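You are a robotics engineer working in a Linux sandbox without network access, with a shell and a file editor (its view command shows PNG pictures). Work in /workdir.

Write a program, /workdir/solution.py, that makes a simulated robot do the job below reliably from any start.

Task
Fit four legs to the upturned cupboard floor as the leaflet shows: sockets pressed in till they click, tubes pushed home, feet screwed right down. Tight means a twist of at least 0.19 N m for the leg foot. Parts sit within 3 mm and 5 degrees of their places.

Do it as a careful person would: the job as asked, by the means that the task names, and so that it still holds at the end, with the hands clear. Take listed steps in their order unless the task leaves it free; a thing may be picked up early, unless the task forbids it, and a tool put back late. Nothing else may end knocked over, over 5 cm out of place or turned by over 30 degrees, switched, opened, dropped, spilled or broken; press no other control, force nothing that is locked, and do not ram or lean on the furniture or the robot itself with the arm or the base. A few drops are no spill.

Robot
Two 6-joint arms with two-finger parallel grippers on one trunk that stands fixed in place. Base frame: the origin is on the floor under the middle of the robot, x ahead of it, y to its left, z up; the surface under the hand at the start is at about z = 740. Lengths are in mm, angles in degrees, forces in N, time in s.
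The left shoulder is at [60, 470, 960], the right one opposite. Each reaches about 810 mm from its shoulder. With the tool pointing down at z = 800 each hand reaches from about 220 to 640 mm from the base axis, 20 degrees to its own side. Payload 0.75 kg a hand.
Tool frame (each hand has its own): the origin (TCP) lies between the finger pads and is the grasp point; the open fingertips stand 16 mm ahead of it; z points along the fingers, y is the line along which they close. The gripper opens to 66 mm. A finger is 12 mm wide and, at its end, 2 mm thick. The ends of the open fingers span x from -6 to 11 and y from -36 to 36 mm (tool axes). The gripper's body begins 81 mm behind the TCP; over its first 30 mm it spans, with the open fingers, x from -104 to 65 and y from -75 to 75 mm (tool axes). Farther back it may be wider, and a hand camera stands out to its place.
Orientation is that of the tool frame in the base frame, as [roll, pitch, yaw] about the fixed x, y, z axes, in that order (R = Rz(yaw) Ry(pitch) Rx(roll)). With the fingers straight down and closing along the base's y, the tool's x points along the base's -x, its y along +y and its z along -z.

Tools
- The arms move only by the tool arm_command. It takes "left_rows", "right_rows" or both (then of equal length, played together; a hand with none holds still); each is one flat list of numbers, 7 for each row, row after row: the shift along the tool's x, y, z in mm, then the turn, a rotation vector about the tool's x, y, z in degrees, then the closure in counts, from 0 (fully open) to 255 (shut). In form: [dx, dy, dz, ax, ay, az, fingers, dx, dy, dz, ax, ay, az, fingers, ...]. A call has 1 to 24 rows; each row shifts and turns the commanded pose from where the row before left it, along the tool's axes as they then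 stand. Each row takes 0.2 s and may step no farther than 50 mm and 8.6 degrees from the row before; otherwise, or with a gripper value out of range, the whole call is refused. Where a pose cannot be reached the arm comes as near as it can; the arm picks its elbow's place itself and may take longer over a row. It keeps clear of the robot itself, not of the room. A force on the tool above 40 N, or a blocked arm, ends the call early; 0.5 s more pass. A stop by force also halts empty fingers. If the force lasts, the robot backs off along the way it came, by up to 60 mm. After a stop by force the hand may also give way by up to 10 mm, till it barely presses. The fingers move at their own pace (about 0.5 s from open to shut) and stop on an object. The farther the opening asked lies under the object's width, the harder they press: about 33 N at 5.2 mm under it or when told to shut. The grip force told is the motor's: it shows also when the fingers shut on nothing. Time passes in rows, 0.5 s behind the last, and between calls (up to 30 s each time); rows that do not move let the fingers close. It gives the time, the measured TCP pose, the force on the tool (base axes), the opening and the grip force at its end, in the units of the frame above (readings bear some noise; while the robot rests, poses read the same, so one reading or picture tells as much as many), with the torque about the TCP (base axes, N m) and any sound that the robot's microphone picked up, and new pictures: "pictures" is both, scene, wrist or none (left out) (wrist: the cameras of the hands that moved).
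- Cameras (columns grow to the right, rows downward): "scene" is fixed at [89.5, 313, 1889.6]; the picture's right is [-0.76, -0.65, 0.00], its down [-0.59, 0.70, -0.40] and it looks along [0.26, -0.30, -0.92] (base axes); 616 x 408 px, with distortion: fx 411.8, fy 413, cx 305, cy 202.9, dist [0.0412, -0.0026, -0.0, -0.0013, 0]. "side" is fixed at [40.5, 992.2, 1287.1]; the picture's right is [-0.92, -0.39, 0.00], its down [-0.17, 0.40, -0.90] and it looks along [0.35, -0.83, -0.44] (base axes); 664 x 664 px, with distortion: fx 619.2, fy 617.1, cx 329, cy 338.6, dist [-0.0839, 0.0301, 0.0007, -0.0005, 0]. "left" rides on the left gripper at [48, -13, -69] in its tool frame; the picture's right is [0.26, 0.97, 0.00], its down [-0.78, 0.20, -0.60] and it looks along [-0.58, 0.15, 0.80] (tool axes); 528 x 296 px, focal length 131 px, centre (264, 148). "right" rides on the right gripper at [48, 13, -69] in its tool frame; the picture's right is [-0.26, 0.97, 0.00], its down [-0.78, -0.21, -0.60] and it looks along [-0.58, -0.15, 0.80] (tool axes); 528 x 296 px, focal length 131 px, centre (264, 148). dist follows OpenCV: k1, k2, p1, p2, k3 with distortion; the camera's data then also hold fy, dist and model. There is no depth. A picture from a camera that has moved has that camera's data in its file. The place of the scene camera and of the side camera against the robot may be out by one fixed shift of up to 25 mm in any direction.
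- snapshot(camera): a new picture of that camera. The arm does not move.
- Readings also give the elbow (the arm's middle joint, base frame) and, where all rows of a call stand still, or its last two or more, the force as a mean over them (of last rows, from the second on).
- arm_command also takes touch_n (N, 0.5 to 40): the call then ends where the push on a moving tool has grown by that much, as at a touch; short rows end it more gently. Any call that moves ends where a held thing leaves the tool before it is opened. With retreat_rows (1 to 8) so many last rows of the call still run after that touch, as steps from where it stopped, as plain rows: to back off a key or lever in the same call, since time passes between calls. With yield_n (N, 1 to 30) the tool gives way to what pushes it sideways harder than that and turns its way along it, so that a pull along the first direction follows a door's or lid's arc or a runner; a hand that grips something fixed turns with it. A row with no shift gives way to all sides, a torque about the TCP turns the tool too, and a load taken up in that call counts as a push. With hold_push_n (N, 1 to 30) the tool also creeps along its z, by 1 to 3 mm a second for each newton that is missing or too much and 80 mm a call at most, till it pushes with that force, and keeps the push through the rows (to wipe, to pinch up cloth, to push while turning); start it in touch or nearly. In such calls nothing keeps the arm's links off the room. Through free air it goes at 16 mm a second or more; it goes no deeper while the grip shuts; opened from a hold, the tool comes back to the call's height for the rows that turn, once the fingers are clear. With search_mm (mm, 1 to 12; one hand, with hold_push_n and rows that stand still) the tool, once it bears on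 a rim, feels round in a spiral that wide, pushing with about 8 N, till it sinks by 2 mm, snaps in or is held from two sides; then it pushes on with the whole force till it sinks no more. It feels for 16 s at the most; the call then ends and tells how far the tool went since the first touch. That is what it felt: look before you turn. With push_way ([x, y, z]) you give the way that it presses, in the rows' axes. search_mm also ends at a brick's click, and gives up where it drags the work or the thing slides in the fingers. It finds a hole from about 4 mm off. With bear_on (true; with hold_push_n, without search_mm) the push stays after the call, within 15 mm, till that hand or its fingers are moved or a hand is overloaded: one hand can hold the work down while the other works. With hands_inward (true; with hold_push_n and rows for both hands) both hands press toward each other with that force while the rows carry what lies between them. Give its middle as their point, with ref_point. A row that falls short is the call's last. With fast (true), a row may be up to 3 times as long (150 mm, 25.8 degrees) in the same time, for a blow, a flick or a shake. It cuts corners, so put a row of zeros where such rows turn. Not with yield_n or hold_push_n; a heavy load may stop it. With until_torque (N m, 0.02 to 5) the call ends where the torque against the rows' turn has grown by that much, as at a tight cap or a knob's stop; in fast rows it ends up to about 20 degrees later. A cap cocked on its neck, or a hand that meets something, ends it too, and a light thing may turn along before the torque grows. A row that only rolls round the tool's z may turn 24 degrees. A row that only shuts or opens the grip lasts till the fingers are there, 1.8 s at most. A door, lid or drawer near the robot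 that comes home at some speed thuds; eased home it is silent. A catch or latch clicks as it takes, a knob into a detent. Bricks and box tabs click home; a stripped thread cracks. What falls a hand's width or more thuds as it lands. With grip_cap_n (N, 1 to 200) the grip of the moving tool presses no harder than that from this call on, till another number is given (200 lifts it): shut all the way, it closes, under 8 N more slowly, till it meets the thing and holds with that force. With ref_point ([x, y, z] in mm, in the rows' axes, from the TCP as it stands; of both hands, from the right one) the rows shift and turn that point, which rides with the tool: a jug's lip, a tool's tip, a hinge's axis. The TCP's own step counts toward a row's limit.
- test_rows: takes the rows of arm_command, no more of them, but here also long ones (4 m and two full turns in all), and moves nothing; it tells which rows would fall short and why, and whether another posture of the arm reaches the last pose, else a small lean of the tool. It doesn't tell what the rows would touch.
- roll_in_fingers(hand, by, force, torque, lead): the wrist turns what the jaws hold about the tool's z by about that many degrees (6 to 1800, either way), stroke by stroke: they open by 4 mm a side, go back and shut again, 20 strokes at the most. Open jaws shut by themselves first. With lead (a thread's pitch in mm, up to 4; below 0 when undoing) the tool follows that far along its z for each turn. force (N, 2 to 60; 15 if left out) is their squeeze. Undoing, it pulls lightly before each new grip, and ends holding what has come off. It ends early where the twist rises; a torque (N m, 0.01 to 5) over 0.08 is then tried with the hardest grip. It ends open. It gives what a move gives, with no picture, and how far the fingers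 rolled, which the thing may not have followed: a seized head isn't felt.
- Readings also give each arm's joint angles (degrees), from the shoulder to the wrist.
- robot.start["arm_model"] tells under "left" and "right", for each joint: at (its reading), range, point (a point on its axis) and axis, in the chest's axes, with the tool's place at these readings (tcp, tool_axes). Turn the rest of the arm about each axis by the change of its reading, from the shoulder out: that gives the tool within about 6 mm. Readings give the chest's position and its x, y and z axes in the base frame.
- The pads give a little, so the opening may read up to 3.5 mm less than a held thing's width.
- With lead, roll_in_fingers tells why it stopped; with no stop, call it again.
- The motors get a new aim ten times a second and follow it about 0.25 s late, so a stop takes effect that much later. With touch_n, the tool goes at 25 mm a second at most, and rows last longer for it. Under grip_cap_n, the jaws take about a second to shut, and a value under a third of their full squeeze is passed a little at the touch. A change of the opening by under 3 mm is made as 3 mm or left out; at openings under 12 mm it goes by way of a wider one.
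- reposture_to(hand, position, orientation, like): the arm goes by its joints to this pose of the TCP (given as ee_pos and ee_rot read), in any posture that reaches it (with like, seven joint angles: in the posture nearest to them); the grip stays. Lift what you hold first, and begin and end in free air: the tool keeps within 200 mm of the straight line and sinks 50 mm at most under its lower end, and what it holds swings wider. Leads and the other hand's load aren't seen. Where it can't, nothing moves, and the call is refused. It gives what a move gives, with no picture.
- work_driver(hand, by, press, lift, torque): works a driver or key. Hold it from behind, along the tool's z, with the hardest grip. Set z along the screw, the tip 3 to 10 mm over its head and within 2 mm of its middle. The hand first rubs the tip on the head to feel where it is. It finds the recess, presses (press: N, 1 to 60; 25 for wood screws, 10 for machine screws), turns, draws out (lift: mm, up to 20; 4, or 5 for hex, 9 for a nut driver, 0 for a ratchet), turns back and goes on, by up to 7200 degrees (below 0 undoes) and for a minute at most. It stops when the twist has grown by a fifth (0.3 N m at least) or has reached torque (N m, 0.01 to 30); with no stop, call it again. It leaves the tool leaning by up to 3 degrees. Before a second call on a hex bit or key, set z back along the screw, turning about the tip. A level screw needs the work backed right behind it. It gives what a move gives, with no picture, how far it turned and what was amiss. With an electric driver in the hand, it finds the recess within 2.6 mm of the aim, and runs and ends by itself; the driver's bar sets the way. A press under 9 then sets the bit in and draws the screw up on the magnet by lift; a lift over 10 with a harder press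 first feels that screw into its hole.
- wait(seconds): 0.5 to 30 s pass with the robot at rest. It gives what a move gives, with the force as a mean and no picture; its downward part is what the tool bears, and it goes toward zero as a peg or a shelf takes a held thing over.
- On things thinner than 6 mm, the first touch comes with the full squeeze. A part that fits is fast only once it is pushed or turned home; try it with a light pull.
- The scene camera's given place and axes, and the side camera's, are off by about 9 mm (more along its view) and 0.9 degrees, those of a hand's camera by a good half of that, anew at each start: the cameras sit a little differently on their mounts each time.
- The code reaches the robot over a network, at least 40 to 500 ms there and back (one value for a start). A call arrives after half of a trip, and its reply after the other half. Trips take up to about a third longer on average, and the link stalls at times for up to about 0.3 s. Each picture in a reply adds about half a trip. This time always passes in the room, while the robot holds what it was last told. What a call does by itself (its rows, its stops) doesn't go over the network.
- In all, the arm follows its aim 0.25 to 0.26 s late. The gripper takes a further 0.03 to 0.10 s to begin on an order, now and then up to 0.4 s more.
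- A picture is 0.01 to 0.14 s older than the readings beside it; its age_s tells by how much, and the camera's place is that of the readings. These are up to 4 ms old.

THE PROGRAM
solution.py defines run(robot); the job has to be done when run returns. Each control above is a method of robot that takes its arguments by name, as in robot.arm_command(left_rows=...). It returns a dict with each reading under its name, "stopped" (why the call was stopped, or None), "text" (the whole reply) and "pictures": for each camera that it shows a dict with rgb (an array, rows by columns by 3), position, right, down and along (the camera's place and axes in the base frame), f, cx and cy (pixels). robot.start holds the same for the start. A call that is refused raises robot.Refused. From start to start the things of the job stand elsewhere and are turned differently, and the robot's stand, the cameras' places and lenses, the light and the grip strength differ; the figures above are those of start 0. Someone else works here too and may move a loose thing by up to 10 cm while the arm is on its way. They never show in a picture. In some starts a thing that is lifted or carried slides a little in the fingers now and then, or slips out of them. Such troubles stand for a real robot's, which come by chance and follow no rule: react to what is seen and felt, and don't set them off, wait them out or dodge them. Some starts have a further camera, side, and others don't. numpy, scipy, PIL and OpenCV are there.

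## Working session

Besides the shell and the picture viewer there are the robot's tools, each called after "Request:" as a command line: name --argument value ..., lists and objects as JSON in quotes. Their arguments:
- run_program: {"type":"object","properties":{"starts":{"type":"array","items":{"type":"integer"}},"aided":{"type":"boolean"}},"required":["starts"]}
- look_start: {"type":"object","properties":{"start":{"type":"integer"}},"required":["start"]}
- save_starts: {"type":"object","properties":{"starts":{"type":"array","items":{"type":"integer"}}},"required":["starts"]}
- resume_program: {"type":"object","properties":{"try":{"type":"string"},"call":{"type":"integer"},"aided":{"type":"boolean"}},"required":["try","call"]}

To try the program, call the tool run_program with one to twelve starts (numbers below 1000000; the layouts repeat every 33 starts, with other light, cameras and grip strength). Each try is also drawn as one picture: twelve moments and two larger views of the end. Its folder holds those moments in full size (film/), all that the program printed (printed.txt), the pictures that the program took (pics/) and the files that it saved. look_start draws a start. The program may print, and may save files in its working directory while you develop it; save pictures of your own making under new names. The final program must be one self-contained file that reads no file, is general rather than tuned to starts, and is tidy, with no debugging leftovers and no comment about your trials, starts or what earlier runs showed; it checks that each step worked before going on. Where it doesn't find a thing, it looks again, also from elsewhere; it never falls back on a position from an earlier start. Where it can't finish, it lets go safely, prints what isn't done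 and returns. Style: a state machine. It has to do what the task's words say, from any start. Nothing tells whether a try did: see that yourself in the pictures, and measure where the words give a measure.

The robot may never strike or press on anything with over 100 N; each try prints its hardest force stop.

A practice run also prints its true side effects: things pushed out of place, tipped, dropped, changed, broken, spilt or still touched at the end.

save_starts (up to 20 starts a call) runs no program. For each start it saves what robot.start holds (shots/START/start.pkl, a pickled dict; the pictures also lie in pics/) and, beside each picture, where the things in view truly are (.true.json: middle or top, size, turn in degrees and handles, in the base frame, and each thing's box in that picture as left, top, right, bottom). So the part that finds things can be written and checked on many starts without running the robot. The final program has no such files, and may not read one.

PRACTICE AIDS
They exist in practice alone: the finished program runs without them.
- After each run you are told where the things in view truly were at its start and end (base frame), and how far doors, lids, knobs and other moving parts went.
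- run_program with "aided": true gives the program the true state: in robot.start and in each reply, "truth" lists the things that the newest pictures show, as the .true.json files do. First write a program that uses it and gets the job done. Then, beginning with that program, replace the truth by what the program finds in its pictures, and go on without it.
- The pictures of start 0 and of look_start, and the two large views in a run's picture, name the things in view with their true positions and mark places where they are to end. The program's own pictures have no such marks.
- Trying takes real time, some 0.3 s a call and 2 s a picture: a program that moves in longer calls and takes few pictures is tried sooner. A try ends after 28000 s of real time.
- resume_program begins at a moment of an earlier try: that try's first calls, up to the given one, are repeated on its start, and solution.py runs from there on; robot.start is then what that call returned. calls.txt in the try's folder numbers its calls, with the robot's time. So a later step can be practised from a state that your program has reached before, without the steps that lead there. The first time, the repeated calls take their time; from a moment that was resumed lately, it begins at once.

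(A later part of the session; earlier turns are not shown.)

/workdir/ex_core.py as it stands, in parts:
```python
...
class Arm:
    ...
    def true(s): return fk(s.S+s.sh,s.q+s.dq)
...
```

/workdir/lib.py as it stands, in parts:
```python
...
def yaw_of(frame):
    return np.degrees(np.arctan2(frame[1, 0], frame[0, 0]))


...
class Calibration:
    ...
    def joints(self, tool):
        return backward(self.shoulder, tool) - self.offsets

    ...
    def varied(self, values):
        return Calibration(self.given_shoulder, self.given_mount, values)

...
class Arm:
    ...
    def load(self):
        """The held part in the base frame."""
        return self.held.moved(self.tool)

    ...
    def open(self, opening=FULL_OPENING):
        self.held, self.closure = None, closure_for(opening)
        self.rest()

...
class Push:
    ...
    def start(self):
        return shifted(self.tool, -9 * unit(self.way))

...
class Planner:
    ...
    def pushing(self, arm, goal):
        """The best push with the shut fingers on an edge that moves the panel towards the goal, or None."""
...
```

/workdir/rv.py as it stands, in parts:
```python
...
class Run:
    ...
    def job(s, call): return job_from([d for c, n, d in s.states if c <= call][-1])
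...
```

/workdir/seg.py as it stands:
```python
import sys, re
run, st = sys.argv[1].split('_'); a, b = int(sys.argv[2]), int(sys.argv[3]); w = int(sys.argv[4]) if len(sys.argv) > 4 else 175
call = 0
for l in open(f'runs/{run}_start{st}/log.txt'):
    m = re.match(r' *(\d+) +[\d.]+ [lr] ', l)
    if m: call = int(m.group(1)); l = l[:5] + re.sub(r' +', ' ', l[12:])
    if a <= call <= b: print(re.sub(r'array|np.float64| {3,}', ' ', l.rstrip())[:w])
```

```bash
cd /workdir; python3 seg.py 045_23 630 665 190
```

```text
 630 l advance<advance_to P 286.6 212.2 873.1 z -1.0 0.1 q6 -1 F 0.7 -1.1 3.5 M 0.08 e [ 0.1 -0.4 0.1 -0.1 -0.3 0.1] g 32.0
 631 l advance<advance_to P 286.6 212.3 869.7 z -0.9 0.0 q6 -1 F -0.4 -2.5 1.9 M 0.05 e [ 0.1 -0.3 0.1 -0.1 -0.2 -0.0] g 32.0
 632 l advance<advance_to P 286.7 212.1 865.5 z -1.0 0.1 q6 -1 F 0.0 -0.8 3.2 M 0.02 e [ 0.1 -0.4 0.2 -0.1 -0.3 -0.0] g 32.0
 633 l advance<advance_to P 287.5 212.0 864.6 z -0.8 -0.1 q6 -1 F 0.8 -0.9 11.9 M 0.03 e [ 0.0 0.0 0.3 -0.1 -0.5 -0.1] g 32.0
 634 l press<push_tube P 287.7 212.0 864.5 z -0.8 -0.2 q6 -1 F -3.7 2.5 15.0 M 0.06 e [ 0.2 0.4 0.2 -0.0 -0.2 0.1] g 32.0
 635 l press<push_tube P 287.8 211.9 864.4 z -0.8 -0.2 q6 -0 F -2.7 1.4 23.8 M 0.05 e [ 0.2 1.4 0.9 -0.0 -0.2 0.0] g 32.0
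 636 l press<push_tube P 287.8 211.9 864.3 z -0.8 -0.2 q6 -0 F -3.1 2.8 25.5 M -0.01 e [ 0.2 1.7 1.1 -0.0 -0.2 -0.1] g 32.0
 637 l press<push_tube P 287.6 211.7 864.1 z -0.8 -0.2 q6 -0 F -0.8 0.1 32.1 M -0.03 e [ 0.2 1.8 1.2 -0.0 -0.2 -0.0] g 32.0
 638 l relax<let_go P 287.6 211.7 864.4 z -0.8 -0.2 q6 -0 F -2.8 2.4 -1.5 M -0.08 e [-0.0 -1.0 -0.9 -0.0 -0.1 0.0] g 32.0
 639 l rest<open P 288.0 211.6 864.6 z -0.7 -0.2 q6 -0 F -1.1 2.0 -2.3 M -0.04 e [ 0.0 -1.0 -0.9 -0.2 -0.0 0.0] g 53.0
 640 l advance<let_go P 289.1 208.7 912.9 z -0.5 -0.7 q6 -1 F 0.2 -0.3 -4.4 M -0.01 e [ 0.2 -1.4 -0.9 0.0 -0.0 0.2] g 53.0
=== CHOOSE call 640 t 1157
=== PICK call 640 t 1157 right tube(478.0,-364.7,756.3 t90.6) pitch 55 open 54 -> tube(380.0,60.0,818.0 t0.0)
 641 l travel<park P 69.8 218.9 1057.3 z -0.4 1.8 q6 -0 F 0.6 0.0 -4.4 M 0.08 e [-0.2 -1.2 -0.6 0.2 0.0 0.3] g 53.0
 642 l anchor<park P 69.7 220.0 1058.8 z -0.3 1.5 q6 0 F 0.4 -2.2 -0.6 M 0.06 e [-0.2 -0.8 -0.6 0.2 -0.0 0.2] g 53.0
 643 r anchor<take_over P 69.4 -218.6 1061.2 z 0.3 -0.3 q6 -0 F 0.6 0.3 0.5 M 0.03 e [ 0.1 -0.4 -0.5 -0.0 0.0 0.0] g 54.1
 644 r rest<open P 69.4 -218.6 1061.3 z 0.3 -0.3 q6 -0 F -0.2 0.7 0.0 M 0.04 e [ 0.1 -0.4 -0.5 -0.0 0.0 0.0] g 54.1
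 645 r travel<go P 392.2 -293.7 872.5 z 1.2 33.4 q6 45 F 1.3 0.6 2.5 M 0.12 e [-21.6 8.4 3.7 14.0 -11.2 12.3] g 54.1
 646 r travel<go P 441.7 -433.2 810.1 z 17.4 28.5 q6 57 F 1.1 -0.2 3.0 M 0.18 e [-0.4 -0.4 0.3 0.5 0.1 -0.3] g 54.1
 647 r look<approach P 441.6 -433.2 810.0 z 17.4 28.6 q6 57 F 1.0 -0.2 2.6 M 0.15 e [-0.3 -0.5 0.4 0.6 -0.0 -0.4] g 54.1
 TRUE
 find_parts 0.3s tube(477.3,-365.3,756.1 t89.4)
 648 r hook<settle P 439.3 -423.2 782.5 z 16.1 27.9 q6 56 F -4.3 0.7 4.0 M 0.06 e [ 0.3 -0.4 -0.6 0.1 -0.1 -0.4] g 54.1
 649 r hook<settle P 443.1 -422.0 786.8 z 16.7 27.6 q6 56 F -7.5 0.8 3.2 M 0.08 e [ 0.3 -0.1 -1.0 -0.3 0.2 0.3] g 54.1
 650 r look<pick P 443.2 -422.0 786.4 z 16.6 27.7 q6 56 F -6.0 -0.2 3.2 M 0.07 e [ 0.3 -0.2 -0.9 -0.2 0.1 0.3] g 54.1
 TRUE tube(481,-364,757.0 t90 y149)
 align_part tube(477.1,-365.8,756.6 t90.1) 116 0.89
 651 r advance<advance_to P 444.1 -418.3 780.2 z 16.5 27.7 q6 55 F -6.1 -0.5 4.5 M 0.04 e [ 0.3 -0.1 -1.1 -0.0 0.0 0.1] g 54.1
 652 r trim<advance_to P 445.9 -419.2 779.9 z 16.7 27.5 q6 55 F -5.3 -0.7 2.0 M 0.14 e [ 0.3 -0.3 -0.9 0.8 0.0 -0.3] g 54.1
 653 r advance<advance_to P 448.0 -415.1 773.7 z 16.7 27.5 q6 54 F -6.1 -0.9 3.7 M 0.02 e [ 0.3 -0.2 -0.9 0.6 0.1 -0.7] g 54.1
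 654 r advance<advance_to P 451.3 -411.4 767.7 z 16.8 27.5 q6 53 F -6.1 -0.3 4.2 M 0.04 e [ 0.3 -0.3 -0.7 0.5 0.0 -0.6] g 54.1
 655 r advance<advance_to P 453.0 -407.9 761.7 z 16.8 27.5 q6 52 F -6.5 -0.8 3.6 M 0.00 e [ 0.2 -0.2 -0.9 0.6 0.1 -0.7] g 54.1
 656 r shut<grip P 455.0 -407.1 762.0 z 17.1 27.5 q6 51 F -4.8 0.0 3.0 M -0.09 e [ 0.1 -0.3 -0.6 0.2 0.1 -0.1] g 32.3
 657 r advance<pick P 450.9 -407.3 790.5 z 16.6 27.5 q6 60 F 6.9 -0.5 -6.5 M 0.02 e [ 0.2 -1.3 -0.1 0.3 0.5 0.2] g 26.9
=== SET_DOWN call 657 t 1187
 658 r travel<go P 447.5 -402.8 1022.2 z 14.9 26.9 q6 105 F 1.1 0.0 1.9 M 0.00 e [ 78.6 52.2 -48.0 -92.3 1.7 -6.3] g 0.0 thud, thud stopped in row 10 (right hand): the held thing left the to
!!! TROUBLE stopped in row 10 (right hand): the held thing left the tool; the commanded pose is now the measured one
=== RECOVER call 658 t 1190
 659 r relax<get_clear P 447.0 -403.2 1022.8 z 14.8 26.8 q6 105 F 1.3 0.3 -3.3 M -0.01 e [ 0.0 -0.8 -0.3 0.1 -0.2 0.1] g 0.0
 660 r rest<get_clear P 447.1 -403.2 1023.1 z 14.8 26.8 q6 105 F 1.6 0.0 -3.4 M 0.01 e [ 0.0 -0.8 -0.2 0.2 -0.2 0.0] g 0.0 thud
 661 r rest<open P 447.3 -403.0 1024.7 z 15.2 26.9 q6 105 F 3.4 0.1 -2.0 M 0.05 e [ 0.1 -0.6 -0.3 -0.0 -0.0 0.1] g 4.1 thud
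 662 r rest<open P 447.1 -402.9 1024.9 z 15.1 26.9 q6 105 F 1.6 0.3 -2.3 M -0.11 e [ 0.0 -0.6 -0.2 0.1 -0.2 -0.1] g 16.0
 663 r travel<get_clear P 433.5 -421.6 1061.8 z 14.9 26.8 q6 105 F -0.8 0.9 -4.6 M 0.03 e [-0.4 -0.6 -0.7 0.1 0.2 0.2] g 16.0
 664 r anchor<get_clear P 433.1 -422.5 1061.8 z 14.9 26.7 q6 105 F -1.0 1.1 -2.4 M 0.02 e [-0.3 -0.6 -0.7 0.2 0.1 0.1] g 16.0
 665 r travel<go P 310.7 13.2 979.2 z 6.7 12.7 q6 1 F -4.2 -7.2 -0.9 M -0.07 e [-0.3 -0.7 -0.7 0.0 -0.3 -0.6] g 16.0
```

```bash
cd /workdir; python3 seg.py 045_9 286 297 170; echo ...; python3 seg.py 045_9 335 378 170
```

```text
 286 l travel<park P 63.0 215.7 1060.9 z -2.2 -0.1 q6 -0 F 0.6 -7.4 3.4 M 0.05 e [-0.1 -0.9 0.1 -0.0 0.3 0.4] g 65.7
 287 l anchor<park P 62.8 216.8 1061.1 z -2.2 -0.1 q6 -0 F -0.4 -5.9 3.7 M 0.11 e [-0.1 -0.7 -0.1 -0.0 0.2 0.3] g 65.7
 288 r anchor<take_over P 76.0 -228.3 1061.2 z 1.7 -3.6 q6 -0 F 0.3 0.9 -0.5 M -0.07 e [ 0.0 -0.5 -0.4 -0.0 -0.1 -0.1] g 66.0
 289 r rest<open P 76.0 -227.9 1061.1 z 1.7 -3.5 q6 -0 F -0.1 1.2 0.5 M -0.03 e [ 0.0 -0.5 -0.3 -0.0 0.0 -0.1] g 3.4
 290 r travel<go P 652.4 -92.2 795.4 z 27.4 18.3 q6 -1 F -9.5 -6.9 3.1 M 0.00 e [ 0.1 -1.5 0.6 -0.0 -1.1 -0.1] g 3.4
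 291 r hook<settle P 651.8 -90.0 780.6 z 28.2 18.7 q6 -1 F -11.4 -7.5 3.4 M -0.03 e [ 0.2 -0.9 -0.7 0.3 -0.3 -0.6] g 3.4
 292 r advance<advance_to P 651.5 -90.1 774.0 z 28.2 18.7 q6 -1 F -12.3 -7.3 4.0 M -0.06 e [ 0.2 -0.6 -1.0 0.3 -0.3 -0.6] g 3.4
 293 r advance<advance_to P 652.4 -89.2 771.6 z 28.5 18.9 q6 -1 F -4.7 -3.7 3.5 M -0.07 e [ 0.1 -0.4 -1.0 0.3 -0.1 -0.6] g 3.4
 294 r advance<advance_to P 652.8 -88.8 766.0 z 28.5 18.9 q6 -1 F -19.3 -12.2 7.1 M -0.06 e [ 0.1 -0.4 -0.6 0.3 -0.5 -0.6] g 3.4
 295 r advance<advance_to P 653.0 -88.5 766.2 z 28.5 19.0 q6 -1 F -20.9 -12.0 7.3 M -0.03 e [ 0.1 -0.2 -0.7 0.3 -0.6 -0.6] g 3.4
 296 r advance<advance_to P 653.4 -88.0 767.5 z 28.7 19.1 q6 -1 F -23.0 -13.5 7.5 M -0.02 e [ 0.1 0.2 -0.8 0.3 -0.6 -0.6] g 3.4
 297 r advance<advance_to P 655.9 -86.3 771.4 z 29.2 19.5 q6 -1 F -14.3 -8.7 8.6 M -0.04 e [ 0.1 0.6 -0.6 0.1 -0.3 -0.4] g 3.4
!!! TROUBLE the fingers did not get down behind the panel
=== RECOVER call 297 t 630
...
 335 r travel<go P 434.2 -33.8 966.1 z 8.9 10.2 q6 1 F 6.6 8.3 -0.3 M -0.12 e [-0.1 -1.7 -1.3 0.1 0.5 -0.4] g 65.7
 336 r look<look_at P 434.1 -33.9 966.4 z 8.9 10.2 q6 1 F 5.0 7.2 -1.6 M -0.11 e [-0.1 -1.7 -1.3 0.1 0.5 -0.4] g 65.7
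 TRUE pane(510,9,758.0 t0 y-90)
 see_panel 0.4s ( ([503.8,  12.3, 757.4]),  ([ 0.0, -0.2, -0.5]))
 337 r travel<park P 77.8 -228.0 1060.2 z 1.7 -3.3 q6 -0 F 0.6 6.2 1.9 M -0.12 e [ 0.4 -0.3 -0.6 -0.0 0.4 -0.2] g 65.7
 338 r anchor<park P 77.1 -228.8 1060.3 z 1.7 -3.4 q6 -0 F 0.5 0.1 -1.7 M -0.02 e [ 0.3 -0.2 -0.7 -0.0 0.2 -0.0] g 65.7
 339 l anchor<take_over P 62.5 219.6 1060.6 z -2.2 -0.0 q6 0 F 0.8 -0.6 -0.1 M 0.03 e [-0.1 -0.3 -0.6 0.0 0.1 0.1] g 65.7
 340 l rest<open P 62.9 219.7 1060.5 z -2.1 0.1 q6 0 F 0.7 0.1 -0.2 M -0.07 e [-0.1 -0.3 -0.5 -0.1 0.0 0.1] g 3.7
 341 l travel<go P 657.9 80.8 791.6 z 31.1 -21.4 q6 -0 F -15.7 10.2 3.5 M 0.05 e [-0.4 -1.2 -0.6 0.4 -0.2 -0.3] g 3.7
 342 l hook<settle P 655.9 68.6 785.2 z 31.5 -22.3 q6 -0 F -1.2 0.1 2.0 M 0.04 e [ 0.2 -1.1 -0.0 0.5 -0.7 -0.2] g 3.7
 343 l hook<settle P 656.3 77.1 779.3 z 31.4 -21.5 q6 -1 F -14.9 9.4 4.1 M 0.10 e [ 0.2 -0.8 -0.8 0.1 -0.5 0.3] g 3.7
 344 l trim<settle P 657.7 75.7 780.4 z 31.7 -21.8 q6 -1 F -12.9 7.4 3.3 M 0.04 e [ 0.2 -1.0 -0.4 -0.1 -0.6 0.1] g 3.7
 345 l advance<advance_to P 657.8 75.8 772.8 z 31.7 -21.8 q6 -1 F -12.3 6.8 3.9 M 0.00 e [ 0.2 -0.9 -0.4 -0.2 -0.7 0.1] g 3.7
 346 l advance<advance_to P 657.4 76.2 767.7 z 31.6 -21.7 q6 -1 F -15.8 9.8 4.7 M 0.03 e [ 0.2 -0.9 -0.6 -0.2 -0.7 0.2] g 3.7
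 347 l advance<advance_to P 657.3 76.6 763.0 z 31.6 -21.8 q6 -1 F -15.1 9.5 4.4 M 0.02 e [ 0.2 -0.8 -0.8 -0.1 -0.6 0.1] g 3.7
 348 l advance<drag P 638.8 80.7 764.4 z 31.8 -21.6 q6 -3 F 18.0 -6.7 3.2 M 0.07 e [-2.6 -0.8 1.1 0.2 0.3 -0.3] g 3.1
 349 l advance<drag P 611.9 82.4 766.1 z 32.5 -21.0 q6 -12 F 16.2 -3.7 3.9 M 0.05 e [-3.1 -0.5 1.0 -1.5 0.4 1.1] g 2.8
 350 l advance<drag P 611.5 82.0 766.1 z 32.8 -21.0 q6 -13 F 4.1 7.3 15.0 M -0.15 e [-3.9 0.8 0.9 -0.4 0.6 -0.4] g 2.5
 351 l advance<drag P 611.3 82.0 766.3 z 32.8 -20.7 q6 -15 F 14.4 -0.1 6.3 M -0.08 e [-4.6 -0.4 1.1 0.5 0.4 -1.3] g 2.5
 352 l advance<drag P 610.9 81.6 766.2 z 33.4 -20.4 q6 -19 F 8.1 7.2 14.6 M -0.20 e [-5.2 1.1 0.7 -0.3 0.9 -0.4] g 2.2
 353 l relax<slide_panel P 612.0 83.6 766.6 z 33.7 -20.3 q6 -20 F 3.3 -2.6 -0.5 M -0.01 e [-0.2 -1.4 -0.2 -1.2 -0.2 0.9] g 3.7
 354 l advance<slide_panel P 616.1 82.4 794.3 z 32.7 -20.5 q6 -13 F -1.2 -0.5 -5.7 M 0.05 e [ 0.2 -2.5 -0.7 1.2 -0.2 -0.8] g 3.7
 355 l travel<go P 402.8 58.8 969.6 z 9.2 -10.7 q6 -4 F 8.5 -11.0 0.4 M 0.08 e [-0.1 -1.9 -0.6 -0.3 0.6 0.4] g 3.7
 356 l rest<open P 402.6 59.1 969.5 z 9.2 -10.8 q6 -4 F 8.7 -10.3 1.1 M -0.06 e [-0.1 -1.8 -0.8 -0.2 0.7 0.2] g 65.7
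 357 l look<look_at P 402.5 59.2 969.5 z 9.2 -10.8 q6 -4 F 8.3 -9.5 0.8 M -0.03 e [-0.1 -1.8 -0.8 -0.2 0.7 0.2] g 65.7
 TRUE pane(481,4,758.0 t0 y-85)
 see_panel 0.4s ( ([473.0, 6.4, 758.3]),  ([-0.1,  0.2,  4.0]))
=== CHOOSE call 357 t 750
=== SLIDE call 357 t 750 ( ([418.2, 8.2]),  ([473.0, 6.4]))
 358 l travel<go P 404.7 55.2 976.8 z 9.4 -11.1 q6 -4 F -7.9 9.9 -2.8 M 0.09 e [-0.2 -0.2 -2.0 -0.2 0.8 0.1] g 65.7
 359 l look<look_at P 404.8 55.1 976.9 z 9.4 -11.1 q6 -4 F -8.2 9.7 -3.1 M 0.03 e [-0.2 -0.3 -1.9 -0.2 0.7 0.1] g 65.7
 TRUE pane(481,4,758.0 t0 y-85)
 see_panel 0.4s ( ([472.7, 6.5, 758.2]),  ([-0.0,  0.1,  4.1]))
 360 l travel<park P 65.4 216.3 1059.3 z -2.1 -0.1 q6 0 F 0.2 -6.8 2.8 M 0.13 e [-0.6 -0.9 -0.3 -0.1 0.6 0.0] g 65.7
 361 l anchor<park P 64.5 217.3 1059.7 z -2.1 0.1 q6 0 F 0.2 -4.9 1.9 M 0.07 e [-0.4 -0.8 -0.3 -0.1 0.3 -0.0] g 65.7
 362 r anchor<take_over P 76.2 -228.3 1061.2 z 1.7 -3.3 q6 -0 F 0.1 -0.5 -0.5 M -0.04 e [ 0.1 -0.3 -0.5 -0.0 0.2 -0.0] g 65.7
 363 r rest<open P 76.0 -228.4 1061.2 z 1.7 -3.3 q6 -0 F -0.3 -1.3 -0.8 M -0.03 e [ 0.0 -0.2 -0.5 -0.0 0.2 -0.1] g 3.1
 364 r travel<go P 628.6 -59.8 794.3 z 26.5 19.7 q6 -101 F -14.5 -10.7 2.4 M -0.07 e [ 0.2 -1.2 -0.2 0.3 -0.6 -0.4] g 3.1
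 365 r hook<settle P 626.8 -54.9 780.6 z 26.6 20.4 q6 -101 F -14.9 -10.6 4.4 M -0.08 e [ 0.2 -0.8 -0.8 0.2 -0.7 -0.5] g 3.1
 366 r trim<settle P 630.5 -55.5 782.2 z 27.5 20.2 q6 -101 F -4.1 -3.5 2.1 M -0.02 e [ 0.2 -0.9 -0.5 0.1 -0.4 -0.5] g 3.1
 367 r advance<advance_to P 629.8 -55.5 775.7 z 27.5 20.1 q6 -101 F -15.0 -10.7 3.1 M 0.00 e [ 0.2 -0.8 -0.7 0.2 -0.3 -0.6] g 3.1
 368 r advance<advance_to P 630.3 -54.5 772.2 z 27.6 20.3 q6 -101 F -5.9 -4.1 2.8 M -0.01 e [ 0.1 -0.7 -0.6 0.1 -0.3 -0.4] g 3.1
 369 r advance<advance_to P 630.4 -54.1 767.7 z 27.7 20.3 q6 -101 F -14.9 -11.9 6.2 M -0.01 e [ 0.1 -0.2 -0.8 0.3 -0.4 -0.6] g 3.1
 370 r advance<advance_to P 632.0 -52.5 769.0 z 28.2 20.8 q6 -102 F -3.3 -1.9 4.4 M -0.05 e [ 0.1 0.2 -1.0 0.1 0.1 -0.3] g 3.1
 371 r trim<advance_to P 630.1 -55.5 766.4 z 27.7 19.9 q6 -101 F -6.6 -4.6 4.7 M -0.11 e [ 0.1 0.2 -0.9 0.2 0.1 -0.4] g 3.1
 372 r advance<advance_to P 630.7 -54.3 767.2 z 27.8 20.3 q6 -102 F -13.0 -9.1 7.9 M -0.05 e [ 0.1 0.5 -1.2 -0.3 0.1 0.3] g 3.1
 373 r advance<advance_to P 631.1 -54.1 767.4 z 27.9 20.3 q6 -102 F -24.6 -18.4 11.1 M -0.03 e [ 0.1 0.9 -1.3 -0.1 -0.1 0.2] g 3.1
 374 r relax<slide_panel P 629.6 -54.9 765.1 z 27.5 20.2 q6 -102 F 8.9 7.3 -0.9 M -0.03 e [-0.1 -1.6 -0.0 0.0 -0.6 -0.2] g 3.1
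 375 r advance<slide_panel P 635.5 -56.7 795.1 z 27.3 20.0 q6 -103 F -2.9 -0.4 -2.4 M -0.06 e [-0.4 -1.8 -2.0 0.1 0.5 -0.5] g 3.1
 376 r travel<go P 406.3 -41.2 970.0 z 8.7 10.7 q6 0 F 8.6 10.3 0.8 M 0.10 e [ 0.0 -2.2 0.1 -0.0 -0.2 0.3] g 3.1
 377 r rest<open P 406.1 -41.4 969.6 z 8.7 10.8 q6 0 F 9.2 10.9 1.3 M -0.02 e [ 0.0 -2.0 -0.3 -0.0 0.1 0.3] g 65.4
 378 r look<look_at P 406.0 -41.4 969.7 z 8.7 10.8 q6 0 F 8.2 10.4 1.1 M 0.02 e [ 0.0 -2.0 -0.3 -0.0 0.1 0.3] g 65.4
 TRUE pane(481,4,758.0 t0 y-85)
 see_panel 0.4s ( ([473.9, 7.5, 757.7]),  ([ 0.1, -0.1,  4.3]))
!!! TROUBLE the panel does not slide
=== RECOVER call 378 t 793
```

```bash
cd /workdir; cat src/g_arm.py
```

```text
# ---------------------------------------------------------------------------------------------
# Moving an arm
# ---------------------------------------------------------------------------------------------

# What the microphone tells when a socket clicks in and when it is levered out.
CLICK, UNCLICK = "snap", "pop"


class Trouble(Exception):
    """A step did not go as planned."""


class Stopped(Trouble):
    """The robot ended a move early."""


def closure_for(opening):
    return int(round(255 * (1 - opening / FULL_OPENING)))


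class Arm:
    """Steers one arm in its joints, making up for their play, sag and softness.

    aim holds the joint angles of the commanded pose and q the measured ones. A joint follows its
    aim only once the friction is overcome; sense tells which way each one was last drawn.
    """

    PLAY = np.array([0.6, 1.1, 1.0, 0.25, 0.4, 0.6])
    SAG = np.array([0.0, -0.9, -0.3, 0.0, 0.0, 0.0])
    STIFFNESS = np.array([1.4, 4.1, 4.1, 1.5, 1.5, 1.0])

    def __init__(self, robot, side):
        self.robot, self.side = robot, side
        self.sign = 1 if side == "left" else -1
        self.shoulder = np.add(robot.start["chest position"], robot.start["arm_model"][side]["point"][1])
        self.held, self.closure, self.sound = None, 0, None
        self.read(robot.start)
        mount = inverse(forward(self.shoulder, self.q)) @ camera_pose(robot.start["pictures"][side])
        self.calibration = Calibration(self.shoulder, mount)
        self.aim, self.sense, self.slack = self.q.copy(), np.zeros(6), np.zeros(6)

    @property
    def tool(self):
        return self.calibration.tool(self.q)

    @property
    def load(self):
        """The held part in the base frame."""
        return self.held.moved(self.tool)

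    @property
    def tip(self):
        """The lower end of the held part in the tool's frame."""
        return transform(self.held.frame, UP * SHAPES[self.held.kind][0, 1])

    @property
    def grips(self):
        return self.closure == 255 and self.opening > 20

    def tool_for(self, target):
        """The nearest tool pose in which the held part is at a target."""
        return motion_between(self.load, target) @ self.tool

    def read(self, reply):
        def value(name):
            return reply[f"{self.side}_{name}"]
        rotation = Rotation.from_euler("xyz", value("ee_rot"), degrees=True).as_matrix()
        self.q = backward(self.shoulder, pose(rotation, value("ee_pos")))
        self.force = np.array(reply.get(f"{self.side}_mean force", value("wrist_force")))
        self.opening, self.readings = value("finger_gap"), value("joint angles")
        for sound in (CLICK, UNCLICK):
            if sound in str(reply.get("heard", "")):
                self.sound = sound

    def send(self, rows, **options):
        reply = self.robot.arm_command(**{f"{self.side}_rows": [float(x) for x in np.ravel(rows)]}, **options)
        self.read(reply)
        if "stopped in row" in (reply["stopped"] or ""):
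            self.aim, self.sense, self.slack = self.q.copy(), np.zeros(6), self.SAG
            raise Stopped(reply["stopped"])
        if self.held and not self.grips:
            raise Trouble(f"the {self.held.kind} slipped out of the {self.side} hand")
        return reply

    def rows_to(self, goal, step):
        """Rows that take the aim to the goal, evenly in the joints and at most step mm apart."""
        rolling = np.abs(goal - self.aim)[:5].max() < 1e-6
        for count in itertools.count(1):
            frames = [forward(self.shoulder, q) for q in np.linspace(self.aim, goal, count + 1)]
            moves = [inverse(a) @ b for a, b in zip(frames, frames[1:])]
            rows = np.array([[*move[:3, 3], *to_rotvec(move[:3, :3]), self.closure] for move in moves])
            if (np.linalg.norm(rows[:, :3], axis=1).max() <= step
                    and np.linalg.norm(rows[:, 3:6], axis=1).max() <= (23.0 if rolling else 8.4)):
                break
        if rolling:
            rows[:, :5] = 0.0
        self.aim = np.array(goal)
        return list(rows)

    def follow(self, aims, step, rest=1, **options):
        """Plays a series of aims and then some rows at rest."""
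        rows = [row for aim in aims for row in self.rows_to(aim, step)] + [[0] * 6 + [self.closure]] * rest
        while len(rows) > 24:
            self.send(rows[:22])
            rows = rows[22:]
        return self.send(rows, **options)

    def anchor(self):
        """Makes the robot's commanded pose equal to the aim; for use in free air."""
        frame = forward(self.shoulder, self.aim)
        angles = Rotation.from_matrix(frame[:3, :3]).as_euler("xyz", degrees=True)
        self.read(self.robot.reposture_to(hand=self.side, position=frame[:3, 3].tolist(),
                                          orientation=angles.tolist(), like=list(self.readings)))

    def travel(self, route):
        """Goes through free air by way of some postures."""
        self.follow([q + self.SAG for q in route], 32 if self.held else 45)
        self.sense, self.slack = np.zeros(6), self.SAG

    def sense_for(self, q, way):
        change = self.calibration.joints(shifted(self.calibration.tool(q), 10 * unit(way))) - q
        return np.where(change < -0.03, -1.0, 1.0)

    def turn_round(self, changes):
        """How far the aims have to move before the joints follow these changes."""
        sense = np.where(np.abs(changes) > 0.1, np.sign(changes), self.sense)
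        taken_up = (sense - self.sense) * self.PLAY / 2
        self.sense, self.slack = sense, self.slack + taken_up
        return taken_up

    def hook(self, target, sense):
        """Moves the joints to a target so that each arrives in the given sense."""
        error = target - self.q
        ahead = error * sense
        hooked = (self.sense != sense) | (ahead < -0.06)
        unknown = self.PLAY * (self.sense != sense) * np.where(self.sense == 0, 0.3, 0.8)
        goal = self.aim + np.where(hooked | (ahead > 0), error, 0) + sense * unknown
        start = np.where(hooked & (ahead < 1.6 * self.PLAY), goal - sense * 1.6 * self.PLAY, self.aim)
        shares = ([0, 0] if np.any(start != self.aim) else []) + [0.45, 0.75, 0.92, 1]
        self.follow([start + (goal - start) * share for share in shares], 12)
        self.sense = sense

    def trim(self, tip, offset):
        """Shifts a point of the tool a little by the wrist joints alone, which have the least play."""
        here = transform(self.tool, tip)
        slopes = [transform(self.calibration.tool(self.q + step), tip) - here for step in np.eye(6)[3:5]]
        changes = np.r_[0, 0, 0, np.linalg.lstsq(np.transpose(slopes), offset, rcond=None)[0], 0]
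        self.follow([self.aim + changes + self.turn_round(changes) / 2], 12, rest=2)

    def settle(self, tool, way=-UP, tip=(0, 0, 0), tolerance=1.0):
        """Brings a point of the tool onto its line of approach, with the play taken up for that way."""
        target = self.calibration.joints(tool)
        sense = self.sense_for(target, way)
        for _ in range(5):
            miss = transform(self.tool, tip) - transform(tool, tip)
            along = miss @ unit(way)
            aside = miss - along * unit(way)
            if (not np.array_equal(sense[:3], self.sense[:3]) or np.linalg.norm(aside) > 3.2 or abs(along) > 4.0
                    or angle_between(self.tool[:3, 2], tool[:3, 2]) > 1.5):
                self.hook(target, sense)
            elif np.linalg.norm(aside) > tolerance:
                self.trim(tip, -aside)
            else:
                break
            if np.abs(self.aim - self.q).max() > 4.0:
                raise Trouble(f"the {self.side} arm does not get to its place")
        self.slack = self.aim - self.q

    def advance(self, offset, step=4.0, force=(0, 0, 0)):
        """Shifts the tool a short way in a straight line, on which it builds up a force."""
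        here, count = self.tool, int(np.ceil(np.linalg.norm(offset) / 15))
        changes = [self.calibration.joints(shifted(here, np.multiply(offset, k / count))) - self.q
                   + self.give(force) * k / count for k in range(1, count + 1)]
        taken_up = self.turn_round(changes[-1])
        self.follow([self.aim + taken_up + change for change in [0] + changes], step)

    def advance_to(self, tool, way, stage, tip=(0, 0, 0), tolerance=1.5):
        """Steers a point of the tool to its place in stages, until it is there or held up; gives the miss."""
        def miss():
            return transform(tool, tip) - transform(self.tool, tip)

        due, friction = miss() @ way, np.clip(self.force[2], 3.0, 6.0)
        for _ in range(16):
            rest = miss() @ way
            if rest < 1.5 or rest - due > 18.0 or self.force[2] > friction + 6.0:
                break
            length = rest / np.ceil(rest / stage)
            self.advance(way * length)
            due -= length
            aside = miss() - (miss() @ way) * way
            if self.force[2] < friction + 2.5 and np.linalg.norm(aside) > tolerance:
                self.trim(tip, aside)
        return np.linalg.norm(miss() - min(miss() @ way, 0.0) * way)

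    def lower(self, distance):
        """Goes straight down until the tool is held up, so far at the most."""
        self.advance_to(shifted(self.tool, -UP * distance), -UP, 5.0, tolerance=np.inf)

    def stir(self, angle):
        """Swings the wrist in a spiral, out to an angle and back."""
        turns = np.linspace(0, 1, 23)[1:]
        radii = angle * np.interp(turns, (0, 0.1, 0.55, 0.85, 1), (0, 0.5, 1, 1, 0))
        swings = [(0, 0, 0, *heading(1100 * turn)[:2] * radius, 0) for turn, radius in zip(turns, radii)]
        self.follow(self.aim + np.array(swings), 12, rest=2)

    def give(self, force, q=None):
        """How far the aim has to lead the joints for the tool to exert a force."""
        return joint_torques(self.shoulder, self.q if q is None else q, force) / self.STIFFNESS

    def press(self, *levels, until=None):
        """Presses straight down until the force reads each level in turn, or until a sound is heard."""
        start, lead = self.tool, self.give(-UP)
        for newtons in np.repeat(levels, 3):
            missing = min(newtons - self.force[2], 38.0 - np.linalg.norm(self.force))
            if missing > 2.0 and not (until and self.sound == until):
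                exerted = lead @ (self.aim - self.q - self.slack) / (lead @ lead)
                sunk = self.calibration.joints(shifted(start, UP * (self.tool[2, 3] - start[2, 3])))
                goal = sunk + self.slack + lead * (exerted + 0.9 * missing)
                with contextlib.suppress(Stopped):
                    self.follow(np.linspace(self.aim, goal, 4)[1:], 6, rest=2)

    def shove(self, newtons):
        """Adds a short push to a press; the robot's force limit ends it."""
        with contextlib.suppress(Stopped):
            self.follow([self.aim + self.give(-UP * newtons)], 50)

    def drag(self, goal, force):
        """Draws the tool to a place in stages, each of which makes up for the last, while it exerts a force."""
        start = self.tool[:3, 3]
        way, length = unit(goal - start), np.linalg.norm(goal - start)
        for done in [*np.arange(22, length - 10, 28), *[length] * 4]:
            offset = start + way * done - self.tool[:3, 3]
            if self.force[2] > 8.0:
                offset[2] = max(offset[2], 0.0)
            if offset @ way > 3.0 and np.linalg.norm(self.force) < 32.0:
                self.advance(offset, 5, force)
                force = 0 * force

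    def relax(self):
        """Takes all load off the tool without moving it."""
        self.follow([self.q + self.slack - self.sense * self.PLAY / 2], 6)
        self.slack = self.slack - self.sense * self.PLAY / 2
        self.sense = np.zeros(6)

    def roll(self, angle):
        self.follow([self.aim + (0, 0, 0, 0, 0, angle)], 1, rest=2)

    def twist(self, **options):
        """Rolls on while the press grows until the robot ends the move; tells whether the torque ended it."""
        row = self.give(-UP * 2.5) + (0, 0, 0, 0, 0, 7)
        try:
            self.follow([self.aim + count * row for count in range(1, 13)], 50, **options)
        except Stopped as stop:
            return "torque grew" in str(stop)
        return False

    def rest(self):
        self.follow([], 0, rest=2)

    def open(self, opening=FULL_OPENING):
        self.held, self.closure = None, closure_for(opening)
        self.rest()

    def shut(self, width):
        """Closes the fingers in small steps, so that they do not fling a part that they meet askew."""
        steps = [closure_for(opening) for opening in np.arange(self.opening - 4, width - 3, -4)]
        self.closure = 255
        self.send([[0] * 6 + [closure] for closure in [*steps, 255, 255]])

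    def picture(self):
        return self.follow([], 0, pictures="wrist")["pictures"][self.side]

    def look(self):
        view = View(self.picture(), self.calibration.camera(self.q))
        view.block_hand(self.tool, self.opening, 1.5)
        return view
```

```bash
cd /workdir; ls -d runs/*start9 runs/*start42 2>/dev/null; grep -c "TROUBLE" runs/*start9/log.txt; grep -h "TROUBLE" runs/04[12]_start*/log.txt | cut -c1-70 | sort | uniq -c | sort -rn | head -20; ls runs/045_start9; python3 seg.py 045_9 470 520 170 | grep -v "^ *[0-9]* *[lr] " | head -30
```

```text
runs/024_start9
runs/025_start9
runs/026_start9
runs/027_start9
runs/028_start9
runs/029_start9
runs/031_start9
runs/032_start9
runs/033_start9
runs/041_start9
runs/045_start9
runs/025_start9/log.txt:1
runs/026_start9/log.txt:0
runs/027_start9/log.txt:0
runs/028_start9/log.txt:6
runs/029_start9/log.txt:4
runs/031_start9/log.txt:0
runs/032_start9/log.txt:1
runs/033_start9/log.txt:2
runs/041_start9/log.txt:0
runs/045_start9/log.txt:6
      6 !!! TROUBLE no socket can be reached
      6 !!! TROUBLE no loose socket is in sight
      3 !!! TROUBLE the left arm does not get to its place
      2 !!! TROUBLE the fingers did not close on the socket as they should
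      1 !!! TROUBLE the fingers did not close on the foot as they should
      1 !!! TROUBLE stopped in row 5 (right hand): the held thing left the too
calls.txt
dev.pkl
film
film.png
log.txt
pics
printed.txt
solution.py
 TRUE pane(481,4,758.0 t0 y-85)
 see_panel 0.2s ( ([474.7, 7.4, 756.5]),  ([-0.2, -0.2,  4.0]))
 find_parts 0.0s
=== CHOOSE call 470 t 962
=== SLIDE call 470 t 962 ( ([418.2, 8.2]),  ([474.7, 7.4]))
 TRUE pane(481,4,758.0 t0 y-85)
 see_panel 0.4s ( ([473.9, 7.2, 757.5]),  ([-0.0, -0.2,  4.1]))
 TRUE pane(435,14,758.0 t0 y-88)
 see_panel 0.4s ( ([428.4,  18.7, 758.0]),  ([-0.2, -0.1,  1.1]))
=== CHOOSE call 488 t 1004
=== PICK call 488 t 1004 left sock(604.3,340.0,760.1 t0.0) pitch 0 open 60 -> hole 2
 TRUE sock(607,349,760.5 t0 y132) pane(435,14,758.0 t0 y-88)
 find_parts 1.1s sock(604.2,340.4,760.3 t0.9) sock(523.6,379.1,760.3 t179.8) sock(718.1,299.0,760.4 t0.6)
 TRUE sock(607,349,760.5 t0 y132) pane(435,14,758.0 t0 y-88)
 align_part sock(604.3,340.3,760.2 t0.1) 104 0.91
=== FIT call 506 t 1040
 TRUE sock(493,141,791.0 t2 y58) pane(435,14,758.0 t0 y-88)
 see_load 0.0s ( ([-0.2, -0.3, 20.2]),  ([0.8, 0.1]), 'sock(486.4,133.0,790.3 t1.2)', 'share 0.95')
 see_seat 0.1s (True,  ([509.1, 164.3]), (96, 1.0))
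 TRUE sock(495,138,787.0 t1 y58) pane(435,14,758.0 t0 y-88)
 see_load 0.0s ( ([-0.1, -0.4, 20.1]),  ([0.9, 0.2]), 'sock(488.7,130.1,786.3 t0.2)', 'share 0.93')
 see_seat 0.1s (True,  ([509.3, 164.0]), (86, 0.9))
```

```bash
cd /workdir; python3 rv.py 045_9 357 378; cat src/b_kinematics.py | head -70
```

```text
# ---------------------------------------------------------------------------------------------
# Arm kinematics and the shape of the hand
# ---------------------------------------------------------------------------------------------

UPPER_ARM, FOREARM, WRIST_TO_TCP = 305.85, 300.0, 199.72
ELBOW_OFFSET = 11.27
FULL_OPENING = 66.0
FINGERTIP_Z = 15.5


def forward(shoulder, q):
    """The tool's pose at these joint angles."""
    plane = rot_z(q[0])
    forearm = plane @ rot_y(q[1] + q[2])
    tool = forearm @ rot_z(q[3]) @ rot_y(q[4]) @ rot_z(q[5])
    elbow = shoulder + plane @ rot_y(q[1] + ELBOW_OFFSET)[:, 2] * UPPER_ARM
    return pose(tool, elbow + forearm[:, 2] * FOREARM + tool[:, 2] * WRIST_TO_TCP)


def backward(shoulder, tool):
    """The joint angles for a tool pose, elbow up; a pose out of reach gives a straight arm."""
    wrist = tool[:3, 3] - tool[:3, 2] * WRIST_TO_TCP - shoulder
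    swing = np.degrees(np.arctan2(wrist[1], wrist[0]))
    cosine = (wrist @ wrist - UPPER_ARM ** 2 - FOREARM ** 2) / (2 * UPPER_ARM * FOREARM)
    bend = np.arccos(np.clip(cosine, -1, 1))
    lift = np.degrees(np.arctan2(np.hypot(wrist[0], wrist[1]), wrist[2])
                      - np.arctan2(FOREARM * np.sin(bend), UPPER_ARM + FOREARM * np.cos(bend)))
    bend = np.degrees(bend)
    rest = (rot_z(swing) @ rot_y(lift + bend)).T @ tool[:3, :3]
    hand = np.degrees([np.arctan2(rest[1, 2], rest[0, 2]), np.arccos(np.clip(rest[2, 2], -1, 1)),
                       np.arctan2(rest[2, 1], -rest[2, 0])])
    return np.array([swing, lift - ELBOW_OFFSET, bend + ELBOW_OFFSET, *hand])


def joint_torques(shoulder, q, force):
    """The joint torques (N m) with which the tool exerts a force."""
    here = forward(shoulder, q)[:3, 3]
    moved = np.array([forward(shoulder, q + step)[:3, 3] for step in np.eye(6) * 0.01])
    return (moved - here) @ force / np.radians(0.01) / 1000


def tool_down(azimuth, lean=0.0):
    """Fingers down, tips leaning towards the azimuth, the camera on the other side."""
    return rot_z(azimuth) @ rot_y(180.0 - lean)


def finger_corners(opening, side, margin=0.0):
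    """The corners of one finger in the tool's frame."""
    inner = opening / 2 - margin
    corners = []
    for z, x_low, x_high, thickness in ((FINGERTIP_Z + margin, -5, 6, 3), (-62, -27, 29, 27)):
        for x in (x_low - margin, x_high + margin):
            corners += [(x, side * y, z) for y in (inner, inner + thickness + 2 * margin)]
    return np.array(corners, float)


RAIL = box_corners((-40, -76, -110), (30, 76, -76))
```

View /workdir/v/a.png

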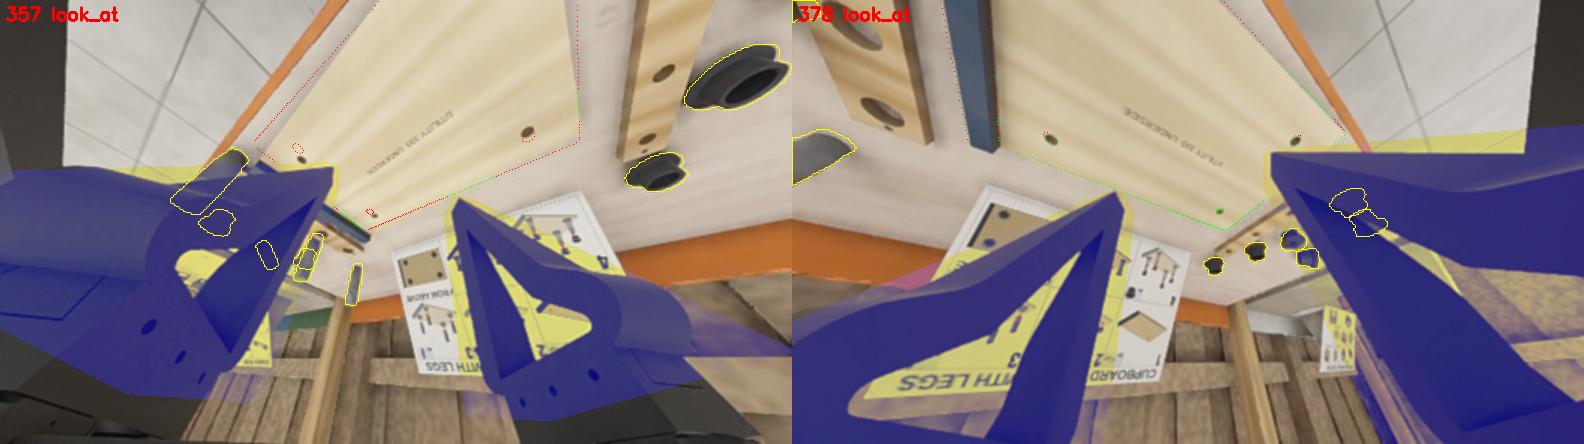

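```bash
cd /workdir; cat > t50.py <<'EOF'
from rv import *
r = Run('045_start9'); job = r.job(285); w = job.world
np.set_printoptions(precision=1, suppress=True)
print(w.table)
for b in w.leaflets + w.racks: print(b.frame[:3,3], yaw_of(b.frame), b.low, b.high)
for arm in job.arms:
    p = job.planner.pushing(arm, job.panel_goal)
    print(arm.side, p.start[:3,3], p.way, p.slope, p.cost, arm.calibration.joints(p.start), arm.calibration.joints(p.end))
    print(arm.calibration.varied.__doc__, arm.calibration.shoulder)
EOF
python3 t50.py; grep -n "^ *29[0-7]\b" runs/045_start9/calls.txt | cut -c1-250; python3 - <<'EOF'
import json,glob
f=sorted(glob.glob('/workdir/shots/9/pics/*scene*.true.json'))
if f:
    d=json.load(open(f[0])); 
    for t in (d if isinstance(d,list) else d.get('things',d)):
        if 'leg' not in t['name']: print(t)
EOF
```

```text
[[ 314.2 -644.   740. ]
 [1006.2 -649.2  740. ]
 [1016.   650.7  740. ]
 [ 324.1  656.   740. ]]
[723.2  10.9 740. ] -0.4330006524930578 (0.0, -210.0, 0.0) (10.0, 210.0, 328.0)
[514.2 282.5 756. ] -0.4330006524930578 (np.float64(-165.0), np.float64(-27.0), -16.0) (np.float64(165.0), np.float64(27.0), 0.0)
[ 510.  -281.5  756. ] -0.4330006524930578 (np.float64(-165.0), np.float64(-27.0), -16.0) (np.float64(165.0), np.float64(27.0), 0.0)
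left [657.   76.  763.5] [-39.3   0.3   0. ] 59.0972826114785 19.911806399776054 [-33.2  67.9  42.8   0.1  26.8  -0.4] [-36.1  57.2  65.    5.6  15.2  -7.8]
None [ 59.9 470.2 956.2]
right [651.3 -93.5 763.7] [-39.3   0.3   0. ] 52.1756474153434 20.45099198898615 [32.4 67.1 41.1  3.5 32.  98.1] [ 35.3  56.1  63.9  -0.1  20.2 103.6]
None [  59.2 -469.9  960.4]
290:290 618.5 s arm_command
291:291 621.0 s arm_command
292:292 622.8 s arm_command
293:293 624.5 s arm_command
294:294 626.2 s arm_command
295:295 627.6 s arm_command
296:296 629.0 s arm_command
297:297 630.5 s arm_command
{'name': 'cupboard floor panel', 'centre': [510.0, 9.0, 758.0], 'size': [422.0, 260.0, 36.0], 'yaw': -90.0, 'tilt': 0, 'foot_top_z': [740.0, 776.0], 'box': [185, 153, 342, 297]}
```

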